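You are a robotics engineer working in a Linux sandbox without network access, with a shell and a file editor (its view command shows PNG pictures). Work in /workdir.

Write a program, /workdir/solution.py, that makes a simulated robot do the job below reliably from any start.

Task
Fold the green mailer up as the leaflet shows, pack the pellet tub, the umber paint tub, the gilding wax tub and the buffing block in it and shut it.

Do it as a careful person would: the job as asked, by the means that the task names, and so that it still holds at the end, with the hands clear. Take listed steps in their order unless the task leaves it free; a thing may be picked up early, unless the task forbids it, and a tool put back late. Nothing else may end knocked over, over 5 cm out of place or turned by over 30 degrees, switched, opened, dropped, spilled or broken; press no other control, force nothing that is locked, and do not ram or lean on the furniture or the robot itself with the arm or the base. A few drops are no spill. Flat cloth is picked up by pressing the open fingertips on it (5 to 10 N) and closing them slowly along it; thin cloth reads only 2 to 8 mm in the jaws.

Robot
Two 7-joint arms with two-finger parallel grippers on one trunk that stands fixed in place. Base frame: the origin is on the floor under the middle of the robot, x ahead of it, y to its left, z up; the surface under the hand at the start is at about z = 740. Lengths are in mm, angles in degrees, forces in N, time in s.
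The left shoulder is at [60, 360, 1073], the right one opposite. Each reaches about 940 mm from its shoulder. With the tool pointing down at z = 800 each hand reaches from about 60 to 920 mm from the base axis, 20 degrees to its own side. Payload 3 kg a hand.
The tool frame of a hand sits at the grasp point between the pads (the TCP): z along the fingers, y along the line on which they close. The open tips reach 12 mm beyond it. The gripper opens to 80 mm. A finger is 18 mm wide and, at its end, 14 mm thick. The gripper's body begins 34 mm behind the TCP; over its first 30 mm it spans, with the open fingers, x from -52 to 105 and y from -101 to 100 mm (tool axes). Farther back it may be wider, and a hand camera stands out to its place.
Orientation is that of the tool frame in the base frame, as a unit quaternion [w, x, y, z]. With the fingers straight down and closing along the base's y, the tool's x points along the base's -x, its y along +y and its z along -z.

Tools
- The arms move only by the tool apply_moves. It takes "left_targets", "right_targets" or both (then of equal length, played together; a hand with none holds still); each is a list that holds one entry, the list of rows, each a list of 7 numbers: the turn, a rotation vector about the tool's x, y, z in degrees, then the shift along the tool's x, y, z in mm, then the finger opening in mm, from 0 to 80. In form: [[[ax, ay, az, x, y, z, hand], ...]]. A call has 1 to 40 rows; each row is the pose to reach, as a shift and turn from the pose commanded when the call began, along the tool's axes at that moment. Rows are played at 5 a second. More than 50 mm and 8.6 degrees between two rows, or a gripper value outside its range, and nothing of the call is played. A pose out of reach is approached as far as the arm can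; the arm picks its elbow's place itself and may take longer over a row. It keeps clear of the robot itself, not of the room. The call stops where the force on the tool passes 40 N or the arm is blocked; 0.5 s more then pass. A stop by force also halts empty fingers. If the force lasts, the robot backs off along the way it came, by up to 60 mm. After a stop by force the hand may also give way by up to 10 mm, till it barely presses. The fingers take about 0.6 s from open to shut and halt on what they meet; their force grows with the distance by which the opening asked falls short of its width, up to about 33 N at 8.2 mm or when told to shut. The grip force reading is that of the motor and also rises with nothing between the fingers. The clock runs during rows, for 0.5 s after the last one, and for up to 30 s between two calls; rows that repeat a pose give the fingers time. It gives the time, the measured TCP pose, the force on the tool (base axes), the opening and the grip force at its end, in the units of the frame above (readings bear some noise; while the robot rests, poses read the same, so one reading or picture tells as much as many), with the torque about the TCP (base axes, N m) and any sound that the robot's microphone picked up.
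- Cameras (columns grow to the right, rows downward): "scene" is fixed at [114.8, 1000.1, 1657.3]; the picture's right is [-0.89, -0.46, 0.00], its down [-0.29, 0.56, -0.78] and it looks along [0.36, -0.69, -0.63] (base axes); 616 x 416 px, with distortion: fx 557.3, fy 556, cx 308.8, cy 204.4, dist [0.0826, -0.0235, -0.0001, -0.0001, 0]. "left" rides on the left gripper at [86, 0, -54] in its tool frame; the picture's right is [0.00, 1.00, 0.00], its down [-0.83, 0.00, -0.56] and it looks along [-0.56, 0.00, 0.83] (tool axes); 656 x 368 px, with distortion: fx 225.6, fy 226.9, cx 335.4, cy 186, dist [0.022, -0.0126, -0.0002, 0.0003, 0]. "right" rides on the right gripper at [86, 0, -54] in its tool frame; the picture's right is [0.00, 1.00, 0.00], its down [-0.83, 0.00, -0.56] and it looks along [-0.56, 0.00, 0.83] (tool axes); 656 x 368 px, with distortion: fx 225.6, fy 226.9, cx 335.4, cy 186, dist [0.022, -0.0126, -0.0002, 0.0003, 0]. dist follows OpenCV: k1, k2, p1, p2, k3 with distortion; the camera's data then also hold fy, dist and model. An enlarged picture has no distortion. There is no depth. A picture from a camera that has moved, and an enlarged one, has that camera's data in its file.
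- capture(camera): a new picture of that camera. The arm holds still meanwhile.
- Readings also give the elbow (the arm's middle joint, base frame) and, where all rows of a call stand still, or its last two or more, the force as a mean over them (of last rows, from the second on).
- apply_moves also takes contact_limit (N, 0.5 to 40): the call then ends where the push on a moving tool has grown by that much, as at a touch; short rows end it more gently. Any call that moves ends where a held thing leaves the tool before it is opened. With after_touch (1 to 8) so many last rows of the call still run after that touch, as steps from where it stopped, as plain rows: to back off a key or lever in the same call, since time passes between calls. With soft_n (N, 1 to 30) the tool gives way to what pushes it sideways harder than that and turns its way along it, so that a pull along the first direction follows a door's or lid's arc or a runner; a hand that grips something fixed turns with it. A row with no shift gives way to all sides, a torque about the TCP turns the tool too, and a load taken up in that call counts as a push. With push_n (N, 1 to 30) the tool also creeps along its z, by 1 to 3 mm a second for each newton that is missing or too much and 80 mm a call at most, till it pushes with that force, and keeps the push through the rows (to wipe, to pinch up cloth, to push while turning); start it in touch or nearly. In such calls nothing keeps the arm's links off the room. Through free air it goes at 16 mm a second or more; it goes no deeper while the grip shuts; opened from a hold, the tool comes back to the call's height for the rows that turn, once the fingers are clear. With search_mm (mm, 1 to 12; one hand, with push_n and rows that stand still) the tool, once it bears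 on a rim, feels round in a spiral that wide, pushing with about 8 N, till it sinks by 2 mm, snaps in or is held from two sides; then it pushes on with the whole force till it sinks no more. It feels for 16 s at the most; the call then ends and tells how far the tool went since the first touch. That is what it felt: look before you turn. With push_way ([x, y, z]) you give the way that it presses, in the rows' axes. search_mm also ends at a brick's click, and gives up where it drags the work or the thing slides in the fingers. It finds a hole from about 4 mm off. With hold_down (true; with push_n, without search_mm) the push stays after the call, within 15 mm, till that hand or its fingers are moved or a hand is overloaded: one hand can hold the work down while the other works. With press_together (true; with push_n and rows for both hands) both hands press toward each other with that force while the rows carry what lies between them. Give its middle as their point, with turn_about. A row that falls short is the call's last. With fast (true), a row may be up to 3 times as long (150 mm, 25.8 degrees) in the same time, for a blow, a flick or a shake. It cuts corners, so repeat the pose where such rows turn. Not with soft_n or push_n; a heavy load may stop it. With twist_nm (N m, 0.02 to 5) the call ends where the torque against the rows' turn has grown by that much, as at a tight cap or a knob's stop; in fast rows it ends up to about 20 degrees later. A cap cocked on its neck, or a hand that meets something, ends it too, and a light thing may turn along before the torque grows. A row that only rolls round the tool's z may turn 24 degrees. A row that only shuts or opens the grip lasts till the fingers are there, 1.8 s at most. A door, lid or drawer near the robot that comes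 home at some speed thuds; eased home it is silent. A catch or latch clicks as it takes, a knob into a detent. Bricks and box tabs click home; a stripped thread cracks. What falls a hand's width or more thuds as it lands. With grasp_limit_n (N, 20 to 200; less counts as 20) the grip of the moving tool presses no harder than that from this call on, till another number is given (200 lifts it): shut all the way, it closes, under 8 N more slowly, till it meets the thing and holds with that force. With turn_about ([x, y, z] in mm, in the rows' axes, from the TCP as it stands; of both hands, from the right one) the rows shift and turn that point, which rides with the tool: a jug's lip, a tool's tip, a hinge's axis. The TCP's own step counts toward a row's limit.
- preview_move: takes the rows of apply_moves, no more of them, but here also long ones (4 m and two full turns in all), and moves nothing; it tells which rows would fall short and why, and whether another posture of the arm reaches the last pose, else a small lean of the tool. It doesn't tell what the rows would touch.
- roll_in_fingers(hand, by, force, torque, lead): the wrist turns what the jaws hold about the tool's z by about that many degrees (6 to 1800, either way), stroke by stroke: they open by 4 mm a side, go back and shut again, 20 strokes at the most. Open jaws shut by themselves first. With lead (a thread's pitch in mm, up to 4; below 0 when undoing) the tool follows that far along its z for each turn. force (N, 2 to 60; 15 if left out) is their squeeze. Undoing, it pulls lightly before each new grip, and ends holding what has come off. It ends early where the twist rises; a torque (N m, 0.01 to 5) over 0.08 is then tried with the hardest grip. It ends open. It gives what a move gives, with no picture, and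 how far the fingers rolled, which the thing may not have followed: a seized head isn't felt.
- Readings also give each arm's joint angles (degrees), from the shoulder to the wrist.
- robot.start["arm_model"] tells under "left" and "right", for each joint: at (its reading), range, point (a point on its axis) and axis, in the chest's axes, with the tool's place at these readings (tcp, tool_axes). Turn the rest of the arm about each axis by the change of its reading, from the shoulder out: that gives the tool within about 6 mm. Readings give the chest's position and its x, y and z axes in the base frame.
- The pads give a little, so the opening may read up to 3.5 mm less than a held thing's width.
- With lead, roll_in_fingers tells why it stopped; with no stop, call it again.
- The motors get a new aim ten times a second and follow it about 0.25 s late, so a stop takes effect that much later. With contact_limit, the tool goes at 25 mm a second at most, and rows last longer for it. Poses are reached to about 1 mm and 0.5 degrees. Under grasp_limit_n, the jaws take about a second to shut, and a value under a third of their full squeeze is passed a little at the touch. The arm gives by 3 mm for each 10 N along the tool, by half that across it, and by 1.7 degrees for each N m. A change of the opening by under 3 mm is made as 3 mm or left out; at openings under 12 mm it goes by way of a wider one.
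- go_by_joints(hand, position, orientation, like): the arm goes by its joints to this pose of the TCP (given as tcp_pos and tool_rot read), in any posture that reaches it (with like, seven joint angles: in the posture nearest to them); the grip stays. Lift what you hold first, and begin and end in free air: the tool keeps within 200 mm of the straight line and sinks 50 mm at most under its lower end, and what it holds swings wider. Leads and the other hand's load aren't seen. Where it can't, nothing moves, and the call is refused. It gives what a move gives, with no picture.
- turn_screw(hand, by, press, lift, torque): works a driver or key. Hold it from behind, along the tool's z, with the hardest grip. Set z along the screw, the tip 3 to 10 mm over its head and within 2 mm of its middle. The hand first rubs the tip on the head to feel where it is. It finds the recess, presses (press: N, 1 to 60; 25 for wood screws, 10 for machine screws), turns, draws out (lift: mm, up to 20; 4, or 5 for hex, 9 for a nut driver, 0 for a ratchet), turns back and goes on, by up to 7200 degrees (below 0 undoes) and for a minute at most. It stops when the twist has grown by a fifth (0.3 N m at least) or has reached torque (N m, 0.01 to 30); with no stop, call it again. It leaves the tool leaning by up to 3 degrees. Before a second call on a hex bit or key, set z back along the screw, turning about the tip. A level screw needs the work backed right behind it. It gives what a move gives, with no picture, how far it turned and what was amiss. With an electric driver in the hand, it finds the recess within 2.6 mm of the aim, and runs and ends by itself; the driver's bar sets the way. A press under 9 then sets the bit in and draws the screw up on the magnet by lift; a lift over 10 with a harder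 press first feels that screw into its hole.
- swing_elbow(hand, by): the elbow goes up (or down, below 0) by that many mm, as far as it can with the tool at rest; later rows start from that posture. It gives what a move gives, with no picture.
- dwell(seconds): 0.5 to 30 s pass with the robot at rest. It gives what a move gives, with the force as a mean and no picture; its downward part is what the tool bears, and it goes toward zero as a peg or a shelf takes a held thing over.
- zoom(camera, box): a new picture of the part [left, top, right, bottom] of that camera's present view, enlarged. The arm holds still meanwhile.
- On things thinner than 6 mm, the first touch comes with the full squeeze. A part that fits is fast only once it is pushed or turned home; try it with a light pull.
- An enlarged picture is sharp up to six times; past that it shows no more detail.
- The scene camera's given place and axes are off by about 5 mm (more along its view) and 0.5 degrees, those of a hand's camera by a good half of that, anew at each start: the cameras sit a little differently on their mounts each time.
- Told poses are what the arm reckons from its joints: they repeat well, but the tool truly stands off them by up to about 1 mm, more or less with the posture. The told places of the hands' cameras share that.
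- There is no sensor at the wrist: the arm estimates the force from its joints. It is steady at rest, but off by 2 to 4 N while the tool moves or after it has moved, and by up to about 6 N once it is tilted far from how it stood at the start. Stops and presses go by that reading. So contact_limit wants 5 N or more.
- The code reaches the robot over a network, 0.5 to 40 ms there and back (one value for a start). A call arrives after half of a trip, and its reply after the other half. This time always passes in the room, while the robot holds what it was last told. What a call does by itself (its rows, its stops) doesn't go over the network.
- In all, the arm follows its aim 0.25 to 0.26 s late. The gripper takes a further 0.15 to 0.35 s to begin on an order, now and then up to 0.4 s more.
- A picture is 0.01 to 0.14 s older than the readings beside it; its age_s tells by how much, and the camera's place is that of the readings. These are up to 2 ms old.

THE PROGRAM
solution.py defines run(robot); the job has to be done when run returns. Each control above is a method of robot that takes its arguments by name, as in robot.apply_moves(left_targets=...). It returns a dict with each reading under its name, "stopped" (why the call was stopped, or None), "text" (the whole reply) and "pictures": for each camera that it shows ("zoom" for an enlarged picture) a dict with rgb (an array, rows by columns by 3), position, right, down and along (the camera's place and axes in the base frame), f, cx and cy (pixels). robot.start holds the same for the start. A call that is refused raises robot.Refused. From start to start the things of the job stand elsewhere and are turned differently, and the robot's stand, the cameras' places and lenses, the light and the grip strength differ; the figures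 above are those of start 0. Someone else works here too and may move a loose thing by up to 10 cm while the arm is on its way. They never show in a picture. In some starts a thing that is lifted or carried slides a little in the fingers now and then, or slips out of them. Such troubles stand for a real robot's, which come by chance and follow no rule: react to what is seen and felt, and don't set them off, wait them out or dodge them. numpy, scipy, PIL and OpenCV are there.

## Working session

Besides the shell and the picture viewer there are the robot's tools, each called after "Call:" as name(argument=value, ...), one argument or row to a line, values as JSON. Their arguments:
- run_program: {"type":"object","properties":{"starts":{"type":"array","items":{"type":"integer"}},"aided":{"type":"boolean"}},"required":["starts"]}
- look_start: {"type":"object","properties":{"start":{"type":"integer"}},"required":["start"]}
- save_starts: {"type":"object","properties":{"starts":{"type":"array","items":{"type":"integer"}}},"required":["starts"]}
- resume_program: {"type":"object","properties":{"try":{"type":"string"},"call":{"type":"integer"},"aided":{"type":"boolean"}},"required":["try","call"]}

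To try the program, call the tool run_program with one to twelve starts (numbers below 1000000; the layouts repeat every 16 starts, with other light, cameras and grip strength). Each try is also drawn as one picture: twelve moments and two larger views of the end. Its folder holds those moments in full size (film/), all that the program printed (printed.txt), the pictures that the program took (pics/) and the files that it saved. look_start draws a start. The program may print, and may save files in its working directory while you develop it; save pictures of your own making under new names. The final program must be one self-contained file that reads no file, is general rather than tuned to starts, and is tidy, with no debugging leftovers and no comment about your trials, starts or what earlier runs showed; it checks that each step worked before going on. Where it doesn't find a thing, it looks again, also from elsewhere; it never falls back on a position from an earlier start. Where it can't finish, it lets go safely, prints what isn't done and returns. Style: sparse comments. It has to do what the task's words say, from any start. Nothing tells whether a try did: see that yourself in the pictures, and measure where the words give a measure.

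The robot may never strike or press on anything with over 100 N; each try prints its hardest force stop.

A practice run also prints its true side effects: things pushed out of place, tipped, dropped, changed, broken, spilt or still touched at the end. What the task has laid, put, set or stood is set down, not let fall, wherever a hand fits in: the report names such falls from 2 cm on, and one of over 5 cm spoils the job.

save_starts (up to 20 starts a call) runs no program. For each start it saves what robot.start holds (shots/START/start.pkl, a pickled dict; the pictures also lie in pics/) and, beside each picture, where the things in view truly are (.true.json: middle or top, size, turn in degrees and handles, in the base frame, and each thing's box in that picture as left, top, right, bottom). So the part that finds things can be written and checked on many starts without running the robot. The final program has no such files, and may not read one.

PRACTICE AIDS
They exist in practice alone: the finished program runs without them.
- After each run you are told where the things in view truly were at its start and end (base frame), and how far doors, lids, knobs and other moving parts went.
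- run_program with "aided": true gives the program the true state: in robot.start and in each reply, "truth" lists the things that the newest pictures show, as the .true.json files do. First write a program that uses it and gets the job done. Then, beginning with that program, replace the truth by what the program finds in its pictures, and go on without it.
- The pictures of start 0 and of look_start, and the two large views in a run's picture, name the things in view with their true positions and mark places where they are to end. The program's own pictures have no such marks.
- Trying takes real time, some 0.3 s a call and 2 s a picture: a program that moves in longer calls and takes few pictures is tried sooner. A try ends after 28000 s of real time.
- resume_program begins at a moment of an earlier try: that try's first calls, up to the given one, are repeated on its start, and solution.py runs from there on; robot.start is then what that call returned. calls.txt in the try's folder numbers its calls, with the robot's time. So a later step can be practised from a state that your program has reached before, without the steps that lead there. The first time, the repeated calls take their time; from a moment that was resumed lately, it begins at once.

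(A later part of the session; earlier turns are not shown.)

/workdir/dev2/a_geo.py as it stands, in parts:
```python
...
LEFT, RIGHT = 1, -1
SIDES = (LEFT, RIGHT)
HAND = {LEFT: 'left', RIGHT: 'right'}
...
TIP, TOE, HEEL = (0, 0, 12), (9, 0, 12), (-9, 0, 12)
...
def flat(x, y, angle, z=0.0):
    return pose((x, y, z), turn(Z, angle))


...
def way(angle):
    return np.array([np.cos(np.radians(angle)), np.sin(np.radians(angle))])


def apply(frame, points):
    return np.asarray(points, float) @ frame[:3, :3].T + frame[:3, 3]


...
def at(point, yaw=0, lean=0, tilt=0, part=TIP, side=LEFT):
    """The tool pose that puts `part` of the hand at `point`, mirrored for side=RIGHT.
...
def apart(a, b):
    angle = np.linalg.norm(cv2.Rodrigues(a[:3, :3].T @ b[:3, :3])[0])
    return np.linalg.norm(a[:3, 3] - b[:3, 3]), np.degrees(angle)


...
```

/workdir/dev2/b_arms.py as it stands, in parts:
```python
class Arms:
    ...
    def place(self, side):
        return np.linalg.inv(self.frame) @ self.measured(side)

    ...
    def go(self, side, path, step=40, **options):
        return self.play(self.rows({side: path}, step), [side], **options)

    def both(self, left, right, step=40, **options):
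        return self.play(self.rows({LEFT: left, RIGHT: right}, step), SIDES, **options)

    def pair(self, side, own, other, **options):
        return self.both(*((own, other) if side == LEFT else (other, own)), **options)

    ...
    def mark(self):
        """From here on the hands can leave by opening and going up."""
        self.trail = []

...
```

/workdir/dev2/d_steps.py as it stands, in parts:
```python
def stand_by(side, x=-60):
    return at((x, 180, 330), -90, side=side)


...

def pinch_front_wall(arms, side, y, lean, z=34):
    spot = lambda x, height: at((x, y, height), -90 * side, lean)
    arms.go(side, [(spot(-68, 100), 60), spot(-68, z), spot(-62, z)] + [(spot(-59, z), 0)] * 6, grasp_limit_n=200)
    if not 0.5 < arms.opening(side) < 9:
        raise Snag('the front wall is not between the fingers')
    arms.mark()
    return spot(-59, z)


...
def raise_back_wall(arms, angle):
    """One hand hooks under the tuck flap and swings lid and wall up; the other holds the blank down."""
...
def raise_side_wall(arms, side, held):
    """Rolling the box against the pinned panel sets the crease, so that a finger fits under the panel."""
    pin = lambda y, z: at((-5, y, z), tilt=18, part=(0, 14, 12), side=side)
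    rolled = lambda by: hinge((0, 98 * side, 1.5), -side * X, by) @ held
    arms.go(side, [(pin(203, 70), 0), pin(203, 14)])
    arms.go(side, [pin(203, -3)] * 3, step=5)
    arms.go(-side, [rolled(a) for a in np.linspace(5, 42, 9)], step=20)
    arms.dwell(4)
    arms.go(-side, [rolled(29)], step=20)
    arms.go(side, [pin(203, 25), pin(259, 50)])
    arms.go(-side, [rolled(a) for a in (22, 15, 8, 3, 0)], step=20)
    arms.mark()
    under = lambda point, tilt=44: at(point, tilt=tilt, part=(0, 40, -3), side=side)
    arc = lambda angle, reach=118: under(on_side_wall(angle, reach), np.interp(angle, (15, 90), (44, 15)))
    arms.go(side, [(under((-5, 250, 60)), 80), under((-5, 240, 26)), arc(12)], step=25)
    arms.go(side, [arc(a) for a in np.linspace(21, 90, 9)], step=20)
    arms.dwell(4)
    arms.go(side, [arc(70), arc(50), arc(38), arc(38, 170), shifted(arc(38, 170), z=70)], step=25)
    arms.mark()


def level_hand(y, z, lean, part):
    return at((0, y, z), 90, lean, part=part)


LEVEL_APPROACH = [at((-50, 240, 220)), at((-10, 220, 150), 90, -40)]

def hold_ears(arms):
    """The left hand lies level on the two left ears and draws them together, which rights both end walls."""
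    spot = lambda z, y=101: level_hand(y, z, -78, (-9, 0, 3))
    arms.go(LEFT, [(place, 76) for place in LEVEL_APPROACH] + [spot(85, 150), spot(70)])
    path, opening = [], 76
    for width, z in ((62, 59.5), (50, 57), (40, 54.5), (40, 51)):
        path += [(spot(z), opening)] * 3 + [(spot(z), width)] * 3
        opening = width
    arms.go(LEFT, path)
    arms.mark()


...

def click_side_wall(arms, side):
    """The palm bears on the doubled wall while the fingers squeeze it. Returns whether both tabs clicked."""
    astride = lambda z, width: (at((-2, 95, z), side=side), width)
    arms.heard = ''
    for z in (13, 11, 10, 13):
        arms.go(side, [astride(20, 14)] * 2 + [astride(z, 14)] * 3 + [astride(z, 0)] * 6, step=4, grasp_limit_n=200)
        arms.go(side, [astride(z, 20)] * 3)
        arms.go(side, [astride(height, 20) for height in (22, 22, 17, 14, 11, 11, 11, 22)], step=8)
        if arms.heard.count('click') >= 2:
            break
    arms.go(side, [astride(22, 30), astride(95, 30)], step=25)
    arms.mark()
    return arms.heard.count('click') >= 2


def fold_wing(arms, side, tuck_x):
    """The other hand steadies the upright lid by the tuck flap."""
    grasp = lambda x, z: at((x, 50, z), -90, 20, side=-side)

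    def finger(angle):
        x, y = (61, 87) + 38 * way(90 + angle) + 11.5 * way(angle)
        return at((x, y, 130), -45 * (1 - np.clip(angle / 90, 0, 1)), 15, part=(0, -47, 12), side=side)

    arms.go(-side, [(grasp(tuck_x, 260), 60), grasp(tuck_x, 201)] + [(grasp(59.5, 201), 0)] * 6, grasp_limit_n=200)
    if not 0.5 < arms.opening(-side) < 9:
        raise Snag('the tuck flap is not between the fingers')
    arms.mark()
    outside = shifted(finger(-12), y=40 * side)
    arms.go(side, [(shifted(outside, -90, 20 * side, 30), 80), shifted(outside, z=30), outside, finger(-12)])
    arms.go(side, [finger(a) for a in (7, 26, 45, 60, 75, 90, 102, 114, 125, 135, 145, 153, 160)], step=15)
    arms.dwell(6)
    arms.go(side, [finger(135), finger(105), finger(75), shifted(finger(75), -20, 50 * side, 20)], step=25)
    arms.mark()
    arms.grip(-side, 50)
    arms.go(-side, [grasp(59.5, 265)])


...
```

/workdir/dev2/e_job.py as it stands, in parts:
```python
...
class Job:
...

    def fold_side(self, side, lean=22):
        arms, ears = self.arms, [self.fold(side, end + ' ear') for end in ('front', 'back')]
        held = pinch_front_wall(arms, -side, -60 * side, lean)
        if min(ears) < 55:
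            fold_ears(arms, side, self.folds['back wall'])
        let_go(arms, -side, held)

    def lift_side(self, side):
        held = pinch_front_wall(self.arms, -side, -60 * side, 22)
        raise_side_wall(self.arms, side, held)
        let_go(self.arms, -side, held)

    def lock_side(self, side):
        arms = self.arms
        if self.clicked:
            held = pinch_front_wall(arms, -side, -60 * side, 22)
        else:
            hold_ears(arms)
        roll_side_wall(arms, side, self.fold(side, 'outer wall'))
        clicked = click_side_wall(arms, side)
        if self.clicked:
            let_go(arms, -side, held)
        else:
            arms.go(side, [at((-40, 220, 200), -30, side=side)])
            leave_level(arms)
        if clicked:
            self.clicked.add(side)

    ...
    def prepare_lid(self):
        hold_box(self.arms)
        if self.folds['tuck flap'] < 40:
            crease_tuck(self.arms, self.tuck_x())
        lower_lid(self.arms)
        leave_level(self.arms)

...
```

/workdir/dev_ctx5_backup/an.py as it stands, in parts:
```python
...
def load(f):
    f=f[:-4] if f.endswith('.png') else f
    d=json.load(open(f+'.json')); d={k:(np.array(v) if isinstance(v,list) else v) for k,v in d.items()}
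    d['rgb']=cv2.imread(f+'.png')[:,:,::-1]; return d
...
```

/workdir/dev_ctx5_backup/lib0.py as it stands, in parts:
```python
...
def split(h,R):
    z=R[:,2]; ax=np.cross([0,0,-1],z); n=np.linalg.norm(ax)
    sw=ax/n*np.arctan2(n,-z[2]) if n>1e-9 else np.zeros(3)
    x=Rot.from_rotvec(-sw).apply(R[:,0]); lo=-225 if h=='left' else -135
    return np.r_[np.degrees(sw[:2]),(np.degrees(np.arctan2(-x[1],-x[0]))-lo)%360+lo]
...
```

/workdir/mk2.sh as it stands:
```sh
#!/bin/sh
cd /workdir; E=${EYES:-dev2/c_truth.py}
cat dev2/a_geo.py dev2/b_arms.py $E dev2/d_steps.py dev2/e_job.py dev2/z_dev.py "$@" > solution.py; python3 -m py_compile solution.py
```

```bash
cd /workdir
python3 - <<'E'
s=open('/workdir/dev2/d_steps.py').read()
a=s.index("def click_side_wall"); b=s.index("def fold_wing")
s=s[:a]+'''def click_side_wall(arms, side):
    """The fingers squeeze the doubled wall and push it down until both tabs have clicked."""
    astride = lambda z, width: (at((-2, 95, z), side=side), width)
    for squeeze in (5, 0):
        arms.go(side, [astride(19, 20)] * 2 + [astride(19, squeeze)] * 7, step=8, grasp_limit_n=200)
        arms.go(side, [astride(z, squeeze) for z in np.repeat((15, 12, 9, 19), 3)], step=10)
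        arms.go(side, [astride(19, 20)] * 3)
        arms.go(side, [astride(z, 20) for z in (22, 22, 17, 14, 11, 11, 11, 22)], step=8)
        if arms.heard.count('click') >= 2:
            return True
    return False


'''+s[b:]
s=s.replace('''def hold_ears(arms):
    """The left hand lies level on the two left ears and draws them together, which rights both end walls."""
    spot = lambda z, y=101: level_hand(y, z, -78, (-9, 0, 3))
    arms.go(LEFT, [(place, 76) for place in LEVEL_APPROACH] + [spot(85, 150), spot(70)])
    path, opening = [], 76
    for width, z in ((62, 59.5), (50, 57), (40, 54.5), (40, 51)):
        path += [(spot(z), opening)] * 3 + [(spot(z), width)] * 3
        opening = width
    arms.go(LEFT, path)
    arms.mark()
''','''def on_ears(z, y=101):
    return level_hand(y, z, -78, (-9, 0, 3))


def hold_ears(arms):
    """The left hand lies level on the two left ears and draws them together, which rights both end walls."""
    arms.go(LEFT, [(place, 76) for place in LEVEL_APPROACH] + [on_ears(85, 150), on_ears(70)])
    path, opening = [], 76
    for width, z in ((62, 59.5), (50, 57), (40, 54.5), (40, 51)):
        path += [(on_ears(z), opening)] * 3 + [(on_ears(z), width)] * 3
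        opening = width
    arms.go(LEFT, path + [(on_ears(54), 46)] * 4)
    arms.mark()
''')
open('/workdir/dev2/d_steps.py','w').write(s)
s=open('/workdir/dev2/e_job.py').read()
s=s.replace('''        clicked = click_side_wall(arms, side)
''','''        arms.heard = ''
        clicked = click_side_wall(arms, side)
        if not clicked:
            if not self.clicked:
                arms.go(LEFT, [(on_ears(57), 51)] * 4)
            clicked = click_side_wall(arms, side)
        arms.go(side, [(at((-2, 95, z), side=side), 30) for z in (22, 95)], step=25)
        arms.mark()
''')
open('/workdir/dev2/e_job.py','w').write(s)
E
cat > dev2/x2.py <<'E'

class Probe(Arms):
    def __init__(s, real, frame):
        s.robot, s.reply, s.frame = real.robot, real.reply, frame
        s.sent = dict(real.sent); s.goal = dict(real.goal); s.trail = []; s.heard = 'click click'; s.all = []
    def measured(s, side): return s.goal[side][0]
    def opening(s, side): return 3.0
    def force(s, side): return np.zeros(3)
    def tip(s, side): return apply(s.place(side), TIP) + (0, 0, 12)
    def dwell(s, t): pass
    def play(s, rows, sides, **o):
        w = _where2()
        s.all += [(r, w) for r in rows]; s.goal = rows[-1]
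def _where2():
    f = [x for x in inspect.stack(0) if x.function not in ('_where2', 'play', 'go', 'both', 'grip', '<lambda>')]
    return '%s:%d' % (f[0].function, f[0].lineno)
def thin(rows, start, n=40):
    rows = [({k: (v, 0) for k, v in start.items()}, 's')] + rows
    def err(i):
        e = 0
        for side in SIDES:
            a, b, c = (rows[k][0][side][0] for k in (i - 1, i, i + 1))
            e += sum(apart(a, b)) + sum(apart(b, c)) - sum(apart(a, c)) + 2 * (apart(a, b)[1] + apart(b, c)[1] - apart(a, c)[1]) + (50 if apart(a, c)[1] > 100 else 0) + .01 * sum(apart(a, c))
        return e
    E = [1e9] + [err(i) for i in range(1, len(rows) - 1)] + [1e9]
    while len(rows) > n + 1:
        i = int(np.argmin(E)); del rows[i], E[i]
        for k in (i - 1, i):
            if 0 < k < len(rows) - 1: E[k] = err(k)
    return rows[1:]
def preview(real, frame, step):
    p = Probe(real, frame); p.both([stand_by(LEFT)], [stand_by(RIGHT)]); step(p)
    rows = thin(p.all, real.sent); t = {}
    for side in SIDES:
        inv = np.linalg.inv(real.sent[side]); L = []
        for r, _ in rows:
            m = inv @ r[side][0]; L.append([float(v) for v in (*Rotation.from_matrix(m[:3, :3]).as_rotvec(degrees=True), *m[:3, 3], 40)])
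        t[HAND[side] + '_targets'] = [L]
    try: text = real.robot.preview_move(**t)['text']
    except real.robot.Refused as e: text = 'REFUSED ' + str(e)
    return text, [w for _, w in rows]
def side_ops(side):
    def f(a): held = pinch_front_wall(a, -side, -60 * side, 22); raise_side_wall(a, side, held)
    return f
def DEV(job):
    import time
    a = job.arms; a.frame = flat(490, 80, 0, 749); a.both([stand_by(LEFT)], [stand_by(RIGHT)])
    for f in (flat(457, 124, 7, 749), flat(494, 159, 1, 749), flat(494, 60, 0, 749)):
        t = time.time(); print(preview(a, f, side_ops(LEFT)), time.time() - t)
E
./mk2.sh dev2/x2.py
```

```text
(no output)
```

Call:
run_program(
  starts=[9],
  aided=true,
)

```text
start 9: the program ran to its end; ended at 3 s after 4 calls; force stops 0; side effects: none; picture: runs/061_start9/film.png
truly, at the start (base frame, mm): green mailer middle [548.0, 164.0, 750.0], turned -89.0 degrees; pellet tub middle [699.0, 447.0, 764.0], turned -168.0 degrees; green mailer inside top [552.0, 164.0, 752.0], turned -89.0 degrees; umber paint tub middle [690.0, -82.0, 762.0], turned 137.0 degrees; gilding wax tub middle [480.0, -99.0, 760.0], turned 167.0 degrees; buffing block middle [696.0, -161.0, 760.0], turned -86.0 degrees; green mailer left outer wall middle [545.0, 291.0, 750.0], turned to 0.0 degrees (shut 90.0, open 0.0); green mailer left front ear middle [458.0, 283.0, 750.0], turned to -0.0 degrees (shut 90.0, open 0.0); green mailer left wall top middle [544.0, 324.0, 750.0], turned to -0.0 degrees (shut 90.0, open 0.0); green mailer left inner wall middle [543.0, 355.0, 750.0], turned to -0.0 degrees (shut 90.0, open 0.0); green mailer front wall middle [460.0, 162.0, 750.0], turned to 0.0 degrees (shut 90.0,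 open 0.0); green mailer left back ear middle [632.0, 287.0, 750.0], turned to 0.0 degrees (shut 90.0, open 0.0); green mailer right inner wall middle [552.0, -28.0, 750.0], turned to -0.0 degrees (shut 90.0, open 0.0); green mailer back wall middle [636.0, 166.0, 750.0], turned to -0.0 degrees (shut 90.0, open 0.0); packing board middle [639.0, 166.0, 744.0], turned -89.0 degrees; green mailer right wall top middle [551.0, 4.0, 750.0], turned to -0.0 degrees (shut 90.0, open 0.0)
truly, at the end (base frame, mm): green mailer middle [548.0, 164.0, 750.0], turned -89.0 degrees; pellet tub middle [699.0, 447.0, 764.0], turned -168.0 degrees; green mailer inside top [552.0, 164.0, 752.0], turned -89.0 degrees; umber paint tub middle [690.0, -82.0, 762.0], turned 137.0 degrees; gilding wax tub middle [480.0, -99.0, 760.0], turned 167.0 degrees; buffing block middle [696.0, -161.0, 760.0], turned -86.0 degrees; green mailer left front ear middle [458.0, 283.0, 750.0], turned to -0.0 degrees (shut 90.0, open 0.0); green mailer front wall middle [460.0, 162.0, 750.0], turned to 0.0 degrees (shut 90.0, open 0.0); green mailer left outer wall middle [545.0, 291.0, 750.0], turned to 0.0 degrees (shut 90.0, open 0.0); green mailer left wall top middle [544.0, 324.0, 750.0], turned to -0.0 degrees (shut 90.0, open 0.0); green mailer right inner wall middle [552.0, -28.0, 750.0], turned to -0.0 degrees (shut 90.0, open 0.0); green mailer right front ear middle [463.0, 41.0, 750.0], turned to -0.0 degrees (shut 90.0, open 0.0); green mailer left inner wall middle [543.0, 355.0, 750.0], turned to -0.0 degrees (shut 90.0, open 0.0); green mailer right wall top middle [551.0, 4.0, 750.0], turned to -0.0 degrees (shut 90.0, open 0.0); green mailer right outer wall middle [550.0, 36.0,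 750.0], turned to 0.0 degrees (shut 90.0, open 0.0); green mailer left back ear middle [632.0, 287.0, 750.0], turned to 0.0 degrees (shut 90.0, open 0.0)
truly, parts that move: green mailer left outer wall turns from 90 (shut) to 0 (open) degrees: 0 at the start, 0 to 0 on the way, 0 at the end; green mailer left front ear turns from 90 (shut) to 0 (open) degrees: -0 at the start, -0 to -0 on the way, -0 at the end; green mailer left wall top turns from 90 (shut) to 0 (open) degrees: -0 at the start, -0 to -0 on the way, -0 at the end; green mailer left inner wall turns from 90 (shut) to 0 (open) degrees: -0 at the start, -0 to -0 on the way, -0 at the end; green mailer front wall turns from 90 (shut) to 0 (open) degrees: 0 at the start, 0 to 0 on the way, 0 at the end; green mailer left back ear turns from 90 (shut) to 0 (open) degrees: 0 at the start, 0 to 0 on the way, 0 at the end; green mailer right inner wall turns from 90 (shut) to 0 (open) degrees: -0 at the start, -0 to -0 on the way, -0 at the end; green mailer back wall turns from 90 (shut) to 0 (open) degrees: -0 at the start, -0 to -0 on the way, -0 at the end
_side_wall:415', 'raise_side_wall:415', 'raise_side_wall:416', 'raise_side_wall:416', 'raise_side_wall:416', 'raise_side_wall:416', 'raise_side_wall:416', 'raise_side_wall:418', 'raise_side_wall:418', 'raise_side_wall:418', 'raise_side_wall:418', 'raise_side_wall:418']) 0.549119234085083
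('right hand would fall short: row 22 (row 22: the arm would meet the other arm; short by 9.0 mm and 3.0 degrees; another posture of the arm reaches the last pose)', ['preview:976', 'preview:976', 'pinch_front_wall:326', 'pinch_front_wall:326', 'pinch_front_wall:326', 'pinch_front_wall:326', 'pinch_front_wall:326', 'pinch_front_wall:326', 'pinch_front_wall:326', 'pinch_front_wall:326', 'raise_side_wall:405', 'raise_side_wall:405', 'raise_side_wall:405', 'raise_side_wall:405', 'raise_side_wall:405', 'raise_side_wall:405', 'raise_side_wall:405', 'raise_side_wall:405', 'raise_side_wall:407', 'raise_side_wall:407', 'raise_side_wall:407', 'raise_side_wall:407', 'raise_side_wall:410', 'raise_side_wall:410', 'raise_side_wall:411', 'raise_side_wall:411', 'raise_side_wall:415', 'raise_side_wall:415', 'raise_side_wall:415', 'raise_side_wall:415', 'raise_side_wall:416', 'raise_side_wall:416', 'raise_side_wall:416', 'raise_side_wall:416', 'raise_side_wall:416', 'raise_side_wall:418', 'raise_side_wall:418', 'raise_side_wall:418', 'raise_side_wall:418', 'raise_side_wall:418']) 1.2953453063964844
('right hand would fall short: row 22 (row 22: the arm would meet the other arm; short by 6.0 mm and 2.0 degrees; another posture of the arm reaches the last pose)', ['preview:976', 'pinch_front_wall:326', 'pinch_front_wall:326', 'pinch_front_wall:326', 'pinch_front_wall:326', 'pinch_front_wall:326', 'pinch_front_wall:326', 'pinch_front_wall:326', 'pinch_front_wall:326', 'raise_side_wall:405', 'raise_side_wall:405', 'raise_side_wall:405', 'raise_side_wall:405', 'raise_side_wall:405', 'raise_side_wall:405', 'raise_side_wall:405', 'raise_side_wall:405', 'raise_side_wall:407', 'raise_side_wall:407', 'raise_side_wall:407', 'raise_side_wall:407', 'raise_side_wall:407', 'raise_side_wall:410', 'raise_side_wall:410',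 'raise_side_wall:411', 'raise_side_wall:411', 'raise_side_wall:411', 'raise_side_wall:415', 'raise_side_wall:415', 'raise_side_wall:415', 'raise_side_wall:416', 'raise_side_wall:416', 'raise_side_wall:416', 'raise_side_wall:416', 'raise_side_wall:416', 'raise_side_wall:418', 'raise_side_wall:418', 'raise_side_wall:418', 'raise_side_wall:418', 'raise_side_wall:418']) 0.5537164211273193
DONE
```

```bash
cd /workdir && python3 - <<'E'
s=open('dev2/x2.py').read()
s=s[:s.index('def side_ops')]
open('dev2/probe.py','w').write(s)
E
cat > dev2/x2.py <<'E'

def DEV(job):
    a = job.arms; a.frame = flat(490, 80, 0, 749); a.both([stand_by(LEFT)], [stand_by(RIGHT)])
    def J(p): job.arms = p; return job
    def lock(side, first):
        def f(p): J(p).clicked = set() if first else {RIGHT}; p.heard = ''; job.lock_side(side)
        return f
    globals()['click_side_wall'] = lambda arms, side: arms.go(side, [at((-2, 95, 9), side=side)]) or True
    job.eyes.point_of = lambda *x: [62]
    def packs(side):
        return lambda p: p.go(side, [at((-30, 290 * side, 60)), at((-25, 200 * side, 92)), at((-15, 28, 92)), at((0, 48, 17)), at((-26, 38, 17)), at((10, -41, 17))])
    steps = dict(front=raise_front_wall, back=lambda p: raise_back_wall(p, 0), earL=lambda p: J(p).fold_side(LEFT), earR=lambda p: J(p).fold_side(RIGHT),
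                 liftR=lambda p: J(p).lift_side(RIGHT), lockR=lock(RIGHT, True), liftL=lambda p: J(p).lift_side(LEFT), lockL=lock(LEFT, False), packL=packs(LEFT), packR=packs(RIGHT),
                 wingR=lambda p: fold_wing(p, RIGHT, 62), wingL=lambda p: fold_wing(p, LEFT, 62), lid=lambda p: J(p).prepare_lid(), shut=shut_lid)
    out = {}
    for n, step in steps.items():
        for x in (380, 420, 460, 500, 540, 580, 620):
            for y in (-100, -30, 40, 110, 190):
                out[n, x, y] = preview(a, flat(x, y, 0, 749), step)
    job.arms = a
    pickle.dump(out, open('map.pkl', 'wb'))
E
./mk2.sh dev2/probe.py dev2/x2.py; cat > dev/showmap.py <<'E'
import pickle, re, sys, collections
out = pickle.load(open(sys.argv[1] + '/map.pkl', 'rb'))
names = list(dict.fromkeys(k[0] for k in out)); xs = sorted({k[1] for k in out}); ys = sorted({k[2] for k in out})
for n in names:
    print('==', n, ys)
    for x in xs:
        line = []
        for y in ys:
            if (n, x, y) not in out: line.append(' ' * 22); continue
            t, w = out[n, x, y]; c = []
            for m in re.finditer(r'(left|right) hand would fall short: rows? ([^(]*)\(row (\d+): ([^;]*); short by ([\d.]+) mm and ([\d.]+)', t):
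                why = m.group(4); j = re.search(r'joint (\d)', why)
                code = 'J' + j.group(1) if j else 'arm' if 'other arm' in why else 'body' if 'meet' in why else 'far' if 'far' in why or 'stretch' in why else why[:8]
                c.append('%s:%s@%s %d/%d' % (m.group(1)[0], code, w[int(m.group(3)) - 1].split(':')[1], float(m.group(5)), float(m.group(6))))
            line.append((' '.join(c) or ('.' if 'short' not in t and 'REF' not in t else t[:30])).ljust(22))
        print(x, '|'.join(line))
E
```

```text
(no output)
```

Call:
run_program(
  starts=[9],
  aided=true,
)

```text
start 9: the program ran to its end; ended at 71 s after 491 calls; force stops 0; side effects: none; picture: runs/062_start9/film.png
truly, at the start (base frame, mm): green mailer middle [548.0, 164.0, 750.0], turned -89.0 degrees; pellet tub middle [699.0, 447.0, 764.0], turned -168.0 degrees; green mailer inside top [552.0, 164.0, 752.0], turned -89.0 degrees; umber paint tub middle [690.0, -82.0, 762.0], turned 137.0 degrees; gilding wax tub middle [480.0, -99.0, 760.0], turned 167.0 degrees; buffing block middle [696.0, -161.0, 760.0], turned -86.0 degrees; green mailer left outer wall middle [545.0, 291.0, 750.0], turned to 0.0 degrees (shut 90.0, open 0.0); green mailer left front ear middle [458.0, 283.0, 750.0], turned to -0.0 degrees (shut 90.0, open 0.0); green mailer left wall top middle [544.0, 324.0, 750.0], turned to -0.0 degrees (shut 90.0, open 0.0); green mailer left inner wall middle [543.0, 355.0, 750.0], turned to -0.0 degrees (shut 90.0, open 0.0); green mailer front wall middle [460.0, 162.0, 750.0], turned to 0.0 degrees (shut 90.0, open 0.0); green mailer left back ear middle [632.0, 287.0, 750.0], turned to 0.0 degrees (shut 90.0, open 0.0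); green mailer right inner wall middle [552.0, -28.0, 750.0], turned to -0.0 degrees (shut 90.0, open 0.0); green mailer back wall middle [636.0, 166.0, 750.0], turned to -0.0 degrees (shut 90.0, open 0.0); packing board middle [639.0, 166.0, 744.0], turned -89.0 degrees; green mailer right wall top middle [551.0, 4.0, 750.0], turned to -0.0 degrees (shut 90.0, open 0.0)
truly, at the end (base frame, mm): green mailer middle [548.0, 164.0, 750.0], turned -89.0 degrees; pellet tub middle [699.0, 447.0, 764.0], turned -168.0 degrees; green mailer inside top [552.0, 164.0, 752.0], turned -89.0 degrees; umber paint tub middle [690.0, -82.0, 762.0], turned 137.0 degrees; gilding wax tub middle [480.0, -99.0, 760.0], turned 167.0 degrees; buffing block middle [696.0, -161.0, 760.0], turned -86.0 degrees; green mailer left front ear middle [458.0, 283.0, 750.0], turned to -0.0 degrees (shut 90.0, open 0.0); green mailer front wall middle [460.0, 162.0, 750.0], turned to 0.0 degrees (shut 90.0, open 0.0); green mailer left outer wall middle [545.0, 291.0, 750.0], turned to 0.0 degrees (shut 90.0, open 0.0); green mailer left wall top middle [544.0, 324.0, 750.0], turned to -0.0 degrees (shut 90.0, open 0.0); green mailer right inner wall middle [552.0, -28.0, 750.0], turned to -0.0 degrees (shut 90.0, open 0.0); green mailer right front ear middle [463.0, 41.0, 750.0], turned to -0.0 degrees (shut 90.0, open 0.0); green mailer left inner wall middle [543.0, 355.0, 750.0], turned to -0.0 degrees (shut 90.0, open 0.0); green mailer right wall top middle [551.0, 4.0, 750.0], turned to -0.0 degrees (shut 90.0, open 0.0); green mailer right outer wall middle [550.0, 36.0, 750.0], turned to 0.0 degrees (shut 90.0, open 0.0); green mailer left back ear middle [632.0, 287.0, 750.0], turned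 to 0.0 degrees (shut 90.0, open 0.0)
truly, parts that move: green mailer left outer wall turns from 90 (shut) to 0 (open) degrees: 0 at the start, 0 to 0 on the way, 0 at the end; green mailer left front ear turns from 90 (shut) to 0 (open) degrees: -0 at the start, -0 to -0 on the way, -0 at the end; green mailer left wall top turns from 90 (shut) to 0 (open) degrees: -0 at the start, -0 to -0 on the way, -0 at the end; green mailer left inner wall turns from 90 (shut) to 0 (open) degrees: -0 at the start, -0 to -0 on the way, -0 at the end; green mailer front wall turns from 90 (shut) to 0 (open) degrees: 0 at the start, 0 to 0 on the way, 0 at the end; green mailer left back ear turns from 90 (shut) to 0 (open) degrees: 0 at the start, 0 to 0 on the way, 0 at the end; green mailer right inner wall turns from 90 (shut) to 0 (open) degrees: -0 at the start, -0 to -0 on the way, -0 at the end; green mailer back wall turns from 90 (shut) to 0 (open) degrees: -0 at the start, -0 to -0 on the way, -0 at the end
DONE
```

```bash
cd /workdir && python3 dev/showmap.py runs/062_start9 | sed 's/  */ /g'; python3 - <<'E'
import pickle
for s in range(16):
    import json,glob
    T={}
    for f in glob.glob(f'/workdir/shots/{s}/pics/*.true.json'):
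        d=json.load(open(f)); d=d if isinstance(d,list) else d.get('things',d)
        for t in d: T[t['name']]=t
    b=T.get('packing board'); m=T.get('green mailer')
    print(s, b and b['centre'][:2], m and (m['centre'][:2], m['yaw']+90))
E
```

```text
== front [-100, -30, 40, 110, 190]
380 r:body@313 12/7 |r:J2@316 58/11 |r:body@316 30/0 |r:body@316 30/0 |r:body@316 30/0 
420 r:J2@316 23/4 |r:body@316 30/0 |r:body@316 30/0 |r:body@316 30/0 |r:body@316 30/0 
460 r:J2@316 29/5 |. |. |. |. 
500 r:body@317 25/0 |. |. |. |. 
540 . |. |. |. |. 
580 . |. |. |. |. 
620 l:far@321 12/0 |. |. |. |. 
== back [-100, -30, 40, 110, 190]
380 . |. |. |. |. 
420 . |. |. |. |. 
460 . |. |. |. |. 
500 . |. |. |. |. 
540 . |. |. |. |. 
580 l:far@356 12/0 |. |. |. |. 
620 l:far@354 10/2 |l:far@355 56/12 |l:far@354 44/10 |l:far@354 49/11 |l:far@354 77/16 
== earL [-100, -30, 40, 110, 190]
380 . |. |l:arm@391 21/0 |l:body@390 24/10 |l:J2@390 19/7 
420 . |. |. |l:arm@391 18/0 |. 
460 l:far@390 11/1 |l:far@390 10/0 |. |. |. 
500 l:far@390 56/7 |l:far@390 39/5 |l:far@390 30/3 |l:far@390 27/3 |l:far@390 32/4 
540 l:far@390 23/3 |l:far@390 6/1 |l:far@390 74/9 |l:far@390 71/9 |l:far@390 76/9 
580 l:far@390 69/8 |l:far@390 11/1 |l:far@390 40/5 |l:far@390 37/4 |l:far@390 41/5 
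620 l:far@390 116/14 |l:far@390 97/12 |l:far@390 46/6 |l:far@390 42/5 |l:far@390 85/11 
== earR [-100, -30, 40, 110, 190]
380 r:body@390 19/8 |r:arm@391 16/0 |. |. |l:J4@326 49/4 
420 r:arm@391 10/0 |. |. |. |r:far@390 35/0 
460 . |. |r:far@390 22/0 |r:far@390 14/2 |r:far@390 44/5 
500 r:far@390 27/3 |r:far@390 30/4 |r:far@390 40/5 |r:far@390 59/7 |r:far@390 12/1 
540 r:far@390 71/9 |r:far@390 75/9 |r:far@390 8/1 |r:far@390 26/3 |r:far@390 19/2 
580 r:far@390 37/4 |r:far@390 41/5 |r:far@390 13/1 |r:far@390 33/4 |r:far@390 66/8 
620 r:far@390 81/10 |r:far@390 86/11 |r:far@390 59/7 |r:far@390 79/10 |r:far@390 34/4 
== liftR [-100, -30, 40, 110, 190]
380 . |. |r:arm@416 5/1 |r:arm@416 17/3 |l:J4@326 49/4 r:arm@416 18/3
420 . |. |. |r:arm@416 12/2 |r:arm@416 15/3 
460 l:arm@407 3/1 |. |. |. |r:arm@416 14/3 
500 l:arm@407 7/2 |. |. |. |r:arm@416 11/2 
540 l:arm@407 6/2 |. |. |. |. 
580 l:arm@407 4/1 |. |. |. |. 
620 . |. |. |. |. 
== lockR [-100, -30, 40, 110, 190]
380 . |. |. |. |. 
420 . |. |. |. |. 
460 . |. |. |. |. 
500 . |. |. |. |. 
540 . |. |. |. |. 
580 . |. |. |. |. 
620 . |. |. |. |. 
== liftL [-100, -30, 40, 110, 190]
380 l:arm@416 17/3 |l:arm@416 3/1 |. |r:arm@407 6/2 |. 
420 l:arm@416 12/2 |. |. |. |r:arm@407 4/1 
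460 . |. |. |r:arm@407 6/2 |r:arm@407 9/3 
500 . |. |r:arm@407 5/2 |r:arm@407 9/3 |r:arm@407 9/3 
540 . |. |. |r:arm@407 10/3 |r:arm@407 9/3 
580 . |. |. |r:arm@407 9/3 |r:arm@407 9/3 
620 . |. |. |r:arm@407 6/2 |r:arm@407 8/3 
== lockL [-100, -30, 40, 110, 190]
380 . |. |. |. |. 
420 . |. |. |. |. 
460 . |. |. |. |. 
500 . |. |. |. |. 
540 . |. |. |. |. 
580 . |. |. |. |. 
620 . |. |. |. |. 
== packL [-100, -30, 40, 110, 190]
380 . |. |. |. |. 
420 . |. |. |. |. 
460 . |. |. |. |. 
500 . |. |. |. |. 
540 . |. |. |. |. 
580 . |. |. |. |. 
620 . |. |. |. |. 
== packR [-100, -30, 40, 110, 190]
380 . |. |. |. |. 
420 . |. |. |. |. 
460 . |. |. |. |. 
500 . |. |. |. |. 
540 . |. |. |. |. 
580 . |. |. |. |. 
620 . |. |. |. |r:far@976 40/0 
== wingR [-100, -30, 40, 110, 190]
380 . |. |. |. |. 
420 . |. |. |. |. 
460 . |. |. |. |. 
500 . |. |. |. |. 
540 . |. |. |. |. 
580 . |. |. |. |. 
620 . |. |. |. |. 
== wingL [-100, -30, 40, 110, 190]
380 . |. |. |. |. 
420 . |. |. |. |. 
460 . |. |. |. |. 
500 . |. |. |. |. 
540 . |. |. |. |. 
580 . |. |. |. |. 
620 . |. |. |. |. 
== lid [-100, -30, 40, 110, 190]
380 . |. |. |. |. 
420 . |. |. |. |. 
460 . |. |. |. |. 
500 . |. |. |. |. 
540 . |. |. |. |r:far@559 6/8 
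580 . |. |. |. |r:far@538 10/0 
620 . |. |. |r:far@559 13/22 |r:far@538 45/0 
== shut [-100, -30, 40, 110, 190]
380 r:J2@581 24/16 |. |. |. |. 
420 r:J2@581 6/3 |. |. |. |. 
460 . |. |. |. |. 
500 . |. |. |. |. 
540 . |. |. |. |. 
580 . |. |. |. |. 
620 l:far@581 56/7 |. |. |. |. 
0 None ([536.0, 149.0], 0.0)
1 [580.0, 191.0] ([489.0, 192.0], -1.0)
2 None ([488.0, 25.0], 0.0)
3 [583.0, 139.0] ([491.0, 137.0], 1.0)
4 [641.0, 73.0] ([530.0, 54.0], 5.0)
5 [687.0, 20.0] ([683.0, -24.0], 127.0)
6 [530.0, -25.0] ([439.0, -25.0], 0.0)
7 [636.0, 123.0] ([513.0, 140.0], -1.0)
8 [580.0, 75.0] ([506.0, 107.0], -11.0)
9 [639.0, 166.0] ([548.0, 164.0], 1.0)
10 None ([539.0, 25.0], 0.0)
11 [676.0, -20.0] ([585.0, -20.0], 0.0)
12 None ([618.0, 157.0], 20.0)
13 [548.0, 51.0] ([548.0, 7.0], 110.0)
14 None ([502.0, 77.0], 0.0)
15 None ([477.0, 193.0], -3.0)
```

```bash
cd /workdir && python3 - <<'E'
import pickle
out=pickle.load(open('runs/062_start9/map.pkl','rb'))
print(out['front',420,40][0]); print(out['front',380,-30][0])
E
cat > dev2/x2.py <<'E'

def front(yaw, lean0, y, pusher=RIGHT):
    def step(arms):
        hold = lambda z: at((26, (y + 45) * -pusher, z), 180 * -pusher, 20, part=TOE)
        def push(x, z, lean=lean0):
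            if abs(yaw) > 100: return at((x, y * -pusher, z), yaw * -pusher, -lean, part=TOE)
            return at((x, y * -pusher, z), yaw * -pusher, lean, part=HEEL)
        arc = lambda angle: push(*((-59, 1.5) + 48 * way(180 - angle) + 1.5 * way(270 - angle)), np.interp(angle, (30, 110), (lean0, 40)))
        arms.pair(pusher, [(at((-100, 170 * pusher, 200)), 0)], [(at((20, 60, 150), -130, side=-pusher), 80), hold(20)])
        arms.go(-pusher, [hold(-3)])
        arms.go(pusher, [push(-125, 70), push(-125, -24)], step=30)
        arms.go(pusher, [push(-109, -24)] + [arc(a) for a in (*range(0, 131, 10), 133)], step=10)
        arms.go(pusher, [arc(100), arc(70), push(-105, 50), push(-110, 110, 15)], step=25)
    return step
def DEV(job):
    a = job.arms; a.frame = flat(490, 80, 0, 749); a.both([stand_by(LEFT)], [stand_by(RIGHT)])
    out = {}
    for args in ((0, 22, -25), (0, 30, -25), (40, 28, -25), (40, 36, -25), (-40, 28, -25), (180, 22, -25), (180, 30, -25), (60, 40, -25), (60, 40, 20)):
        for x in (370, 400, 430):
            for y in (-30, 10, 50, 110, 190):
                out[str(args), x, y] = preview(a, flat(x, y, 0, 749), front(*args))
    job.folds['back wall'] = 74
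    def J(p): job.arms = p; return job
    for n, step in dict(earL=lambda p: J(p).fold_side(LEFT), earR=lambda p: J(p).fold_side(RIGHT), liftR=lambda p: J(p).lift_side(RIGHT), liftL=lambda p: J(p).lift_side(LEFT)).items():
        for x in (500, 520, 540):
            for y in (-30, 10, 50, 110, 190):
                out[n, x, y] = preview(a, flat(x, y, 0, 749), step)
    job.arms = a
    pickle.dump(out, open('map.pkl', 'wb'))
E
python3 - <<'E'
s=open('/workdir/dev2/d_steps.py').read()
s=s.replace("pin = lambda y, z: at((-5, y, z), tilt=18,","pin = lambda y, z: at((-5, y, z), tilt=20,").replace("def pinch_front_wall(arms, side, y, lean, z=34):","def pinch_front_wall(arms, side, y, lean=24, z=36):")
open('/workdir/dev2/d_steps.py','w').write(s)
s=open('/workdir/dev2/e_job.py').read()
s=s.replace("def fold_side(self, side, lean=22):","def fold_side(self, side):").replace("-60 * side, lean)","-60 * side)").replace("-60 * side, 22)","-60 * side)")
open('/workdir/dev2/e_job.py','w').write(s)
E
./mk2.sh dev2/probe.py dev2/x2.py
```

```text
right hand would fall short: row 26, 27 (row 26: the arm would meet the robot's body; short by 30.0 mm and 0.0 degrees; another posture of the arm reaches the last pose)
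right hand would fall short: row 21, 26, 27 (row 21: joint 2, 4 at its end (1 is at the shoulder); short by 58.0 mm and 11.0 degrees; another posture of the arm reaches the last pose)
```

Call:
run_program(
  starts=[6],
  aided=true,
)

```text
start 6: the program ran to its end; ended at 30 s after 196 calls; force stops 0; side effects: none; picture: runs/063_start6/film.png
truly, at the start (base frame, mm): green mailer middle [439.0, -25.0, 750.0], turned -90.0 degrees; pellet tub middle [563.0, 235.0, 764.0], turned -109.0 degrees; green mailer inside top [443.0, -25.0, 752.0], turned -90.0 degrees; umber paint tub middle [391.0, -387.0, 759.0], turned -177.0 degrees; gilding wax tub middle [611.0, -311.0, 760.0], turned -109.0 degrees; buffing block middle [538.0, -353.0, 760.0], turned -58.0 degrees; green mailer left outer wall middle [439.0, 103.0, 750.0], turned to 0.0 degrees (shut 90.0, open 0.0); green mailer left back ear middle [525.0, 96.0, 750.0], turned to 0.0 degrees (shut 90.0, open 0.0); green mailer left wall top middle [439.0, 135.0, 750.0], turned to -0.0 degrees (shut 90.0, open 0.0); green mailer left inner wall middle [439.0, 167.0, 750.0], turned to -0.0 degrees (shut 90.0, open 0.0); green mailer back wall middle [527.0, -25.0, 750.0], turned to -0.0 degrees (shut 90.0, open 0.0); packing board middle [530.0, -25.0, 744.0], turned -90.0 degrees; green mailer left front ear middle [352.0, 96.0, 750.0], turned to -0.0 degrees (shut 90.0, open 0.0); green mailer left lid wing middle [614.0, 83.0, 750.0], turned to 0.0 degrees (shut 90.0, open 0.0); dial thermometer middle [588.0, -555.0, 801.0], turned -90.0 degrees; green mailer front wall middle [351.0, -25.0, 750.0], turned to 0.0 degrees (shut 90.0, open 0.0)
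truly, at the end (base frame, mm): green mailer middle [439.0, -25.0, 750.0], turned -90.0 degrees; pellet tub middle [563.0, 235.0, 764.0], turned -109.0 degrees; green mailer inside top [443.0, -25.0, 752.0], turned -90.0 degrees; umber paint tub middle [391.0, -387.0, 759.0], turned -177.0 degrees; gilding wax tub middle [611.0, -311.0, 760.0], turned -109.0 degrees; buffing block middle [538.0, -353.0, 760.0], turned -58.0 degrees; green mailer right outer wall middle [439.0, -153.0, 750.0], turned to 0.0 degrees (shut 90.0, open 0.0); green mailer right wall top middle [439.0, -185.0, 750.0], turned to -0.0 degrees (shut 90.0, open 0.0); green mailer right front ear middle [352.0, -146.0, 750.0], turned to -0.0 degrees (shut 90.0, open 0.0); green mailer left inner wall middle [439.0, 167.0, 750.0], turned to -0.0 degrees (shut 90.0, open 0.0); green mailer right back ear middle [525.0, -146.0, 750.0], turned to 0.0 degrees (shut 90.0, open 0.0); green mailer front wall middle [351.0, -25.0, 750.0], turned to 0.0 degrees (shut 90.0, open 0.0); green mailer right inner wall middle [439.0, -217.0, 750.0], turned to -0.0 degrees (shut 90.0, open 0.0); green mailer back wall middle [527.0, -25.0, 750.0], turned to -0.0 degrees (shut 90.0, open 0.0); green mailer left wall top middle [439.0, 135.0, 750.0], turned to -0.0 degrees (shut 90.0, open 0.0); packing board middle [530.0, -25.0, 744.0], turned -90.0 degrees
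truly, parts that move: green mailer left outer wall turns from 90 (shut) to 0 (open) degrees: 0 at the start, 0 to 0 on the way, 0 at the end; green mailer left back ear turns from 90 (shut) to 0 (open) degrees: 0 at the start, 0 to 0 on the way, 0 at the end; green mailer left wall top turns from 90 (shut) to 0 (open) degrees: -0 at the start, -0 to -0 on the way, -0 at the end; green mailer left inner wall turns from 90 (shut) to 0 (open) degrees: -0 at the start, -0 to -0 on the way, -0 at the end; green mailer back wall turns from 90 (shut) to 0 (open) degrees: -0 at the start, -0 to -0 on the way, -0 at the end; green mailer left front ear turns from 90 (shut) to 0 (open) degrees: -0 at the start, -0 to -0 on the way, -0 at the end; green mailer left lid wing turns from 90 (shut) to 0 (open) degrees: 0 at the start, 0 to 0 on the way, 0 at the end; green mailer front wall turns from 90 (shut) to 0 (open) degrees: 0 at the start, 0 to 0 on the way, 0 at the end
DONE
```

```bash
cd /workdir && python3 dev/showmap.py runs/063_start6 | sed 's/  */ /g'; grep -n "arms.go(pusher\|arms.pair(pusher" solution.py | cut -c1-90
```

```text
== (0, 22, -25) [-30, 10, 50, 110, 190]
370 r:body@997 9/0 |r:body@997 16/0 |r:body@997 9/0 |r:body@997 9/0 |r:body@997 9/0 
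400 . |. |. |. |. 
430 . |. |. |. |. 
500 | | | | 
520 | | | | 
540 | | | | 
== (0, 30, -25) [-30, 10, 50, 110, 190]
370 r:body@996 19/0 |r:body@996 19/0 |r:body@996 19/0 |r:body@996 19/0 |r:body@996 19/0 
400 r:body@996 19/0 |r:body@996 19/0 |r:body@996 19/0 |r:body@996 19/0 |r:body@996 19/0 
430 r:body@996 9/0 |r:body@996 9/0 |r:body@996 9/0 |r:body@996 9/0 |r:body@996 9/0 
500 | | | | 
520 | | | | 
540 | | | | 
== (40, 28, -25) [-30, 10, 50, 110, 190]
370 r:J2@996 18/5 |r:body@996 15/0 |r:J6@996 22/0 |r:body@996 15/0 |r:body@996 15/0 
400 r:body@996 9/0 |r:body@996 9/0 |r:J6@996 23/0 |r:body@996 6/0 |r:body@996 6/0 
430 . |. |. |. |. 
500 | | | | 
520 | | | | 
540 | | | | 
== (40, 36, -25) [-30, 10, 50, 110, 190]
370 r:J2@996 42/12 |r:body@996 32/0 |r:body@996 32/0 |r:body@996 32/0 |r:body@996 31/0 
400 r:body@996 25/0 |r:body@996 25/0 |r:body@996 25/0 |r:J6@996 37/0 |r:body@996 25/0 
430 . |. |. |. |. 
500 | | | | 
520 | | | | 
540 | | | | 
== (-40, 28, -25) [-30, 10, 50, 110, 190]
370 r:body@996 28/0 |r:body@996 15/0 |r:body@996 15/0 |r:body@996 15/0 |r:body@996 15/0 
400 r:body@996 6/0 |r:body@996 6/0 |r:body@996 6/0 |r:body@996 6/0 |r:body@996 6/0 
430 . |. |. |. |. 
500 | | | | 
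520 | | | | 
540 | | | | 
== (180, 22, -25) [-30, 10, 50, 110, 190]
370 r:arm@996 7/6 |r:arm@996 15/13 |r:arm@996 20/18 |r:arm@996 19/17 |r:arm@996 6/5 
400 r:arm@996 7/6 |r:arm@996 15/13 |r:arm@996 20/18 |r:arm@996 27/24 |r:arm@996 23/21 
430 r:arm@996 8/7 |r:arm@996 14/13 |r:arm@996 19/17 |r:arm@996 26/24 |r:arm@996 5/5 
500 | | | | 
520 | | | | 
540 | | | | 
== (180, 30, -25) [-30, 10, 50, 110, 190]
370 r:arm@998 27/6 |r:arm@996 29/26 |r:arm@996 9/8 |r:arm@996 18/16 |r:arm@996 21/19 
400 r:arm@998 26/6 |r:arm@996 29/26 |r:arm@996 9/8 |r:arm@996 17/15 |r:arm@996 21/19 
430 r:arm@998 26/6 |r:arm@996 29/26 |r:arm@996 9/8 |r:arm@996 17/15 |r:arm@996 20/18 
500 | | | | 
520 | | | | 
540 | | | | 
== (60, 40, -25) [-30, 10, 50, 110, 190]
370 r:J2@996 18/7 |r:body@996 32/0 |r:body@996 32/0 |r:body@996 32/0 |r:body@996 32/0 
400 r:J5@996 21/0 |r:J5@996 9/0 |. |r:arm@998 4/2 |. 
430 . |. |. |r:arm@998 4/2 |r:arm@998 5/2 
500 | | | | 
520 | | | | 
540 | | | | 
== (60, 40, 20) [-30, 10, 50, 110, 190]
370 r:J2@996 29/9 |r:body@996 32/0 |r:body@996 32/0 |r:body@996 32/0 |r:body@996 32/0 
400 r:body@996 6/0 |. |. |r:arm@998 5/2 |. 
430 . |. |. |r:arm@998 4/2 |. 
500 | | | | 
520 | | | | 
540 | | | | 
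== earL [-30, 10, 50, 110, 190]
370 | | | | 
400 | | | | 
430 | | | | 
500 . |. |. |. |. 
520 . |. |. |. |. 
540 . |. |. |. |. 
== earR [-30, 10, 50, 110, 190]
370 | | | | 
400 | | | | 
430 | | | | 
500 . |. |. |. |. 
520 . |. |. |. |. 
540 . |. |. |. |. 
== liftR [-30, 10, 50, 110, 190]
370 | | | | 
400 | | | | 
430 | | | | 
500 . |. |. |. |r:arm@416 6/1 
520 . |. |. |. |r:arm@416 5/1 
540 . |. |. |. |r:arm@416 3/1 
== liftL [-30, 10, 50, 110, 190]
370 | | | | 
400 | | | | 
430 | | | | 
500 . |. |. |r:arm@407 6/2 |r:arm@407 9/3 
520 . |. |. |r:arm@407 8/3 |r:arm@407 10/3 
540 . |. |. |r:arm@407 8/3 |r:arm@407 9/3 
994:        arms.pair(pusher, [(at((-100, 170 * pusher, 200)), 0)], [(at((20, 60, 150), -1
996:        arms.go(pusher, [push(-125, 70), push(-125, -24)], step=30)
997:        arms.go(pusher, [push(-109, -24)] + [arc(a) for a in (*range(0, 131, 10), 133)
998:        arms.go(pusher, [arc(100), arc(70), push(-105, 50), push(-110, 110, 15)], step
```

```bash
cd /workdir && cat > dev2/x2.py <<'E'

def DEV(job):
    a = job.arms; a.frame = flat(490, 80, 0, 749); a.both([stand_by(LEFT)], [stand_by(RIGHT)])
    print(a.reply['chest position'])
    for y in (-40, 100):
      for lean in (18, 22, 26, 30, 35, 40):
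        line = []
        for z in (-24, -12, 5, 25, 45):
            def step(p):
                p.all = []; p.go(RIGHT, [at((400, y, z), 0, lean, part=HEEL)], step=400); p.all = p.all[-1:]
                p.go(RIGHT, [at((190, y, z), 0, lean, part=HEEL)], step=6)
            t, w = preview(a, flat(0, 0, 0, 749), step)
            m = re.search(r'\(row (\d+): ([^;]*)', t)
            line.append('%d%s' % (400 - 6 * (int(m.group(1)) - 2), 'b' if 'body' in m.group(2) else 'j') if m else '-')
        print(y, lean, ' '.join(line))
E
sed -i 's/p = Probe(real, frame); p.both(\[stand_by(LEFT)\], \[stand_by(RIGHT)\]); step(p)/p = Probe(real, frame); frame[0, 3] and p.both([stand_by(LEFT)], [stand_by(RIGHT)]); step(p)/' dev2/probe.py; ./mk2.sh dev2/probe.py dev2/x2.py
```

```text
(no output)
```

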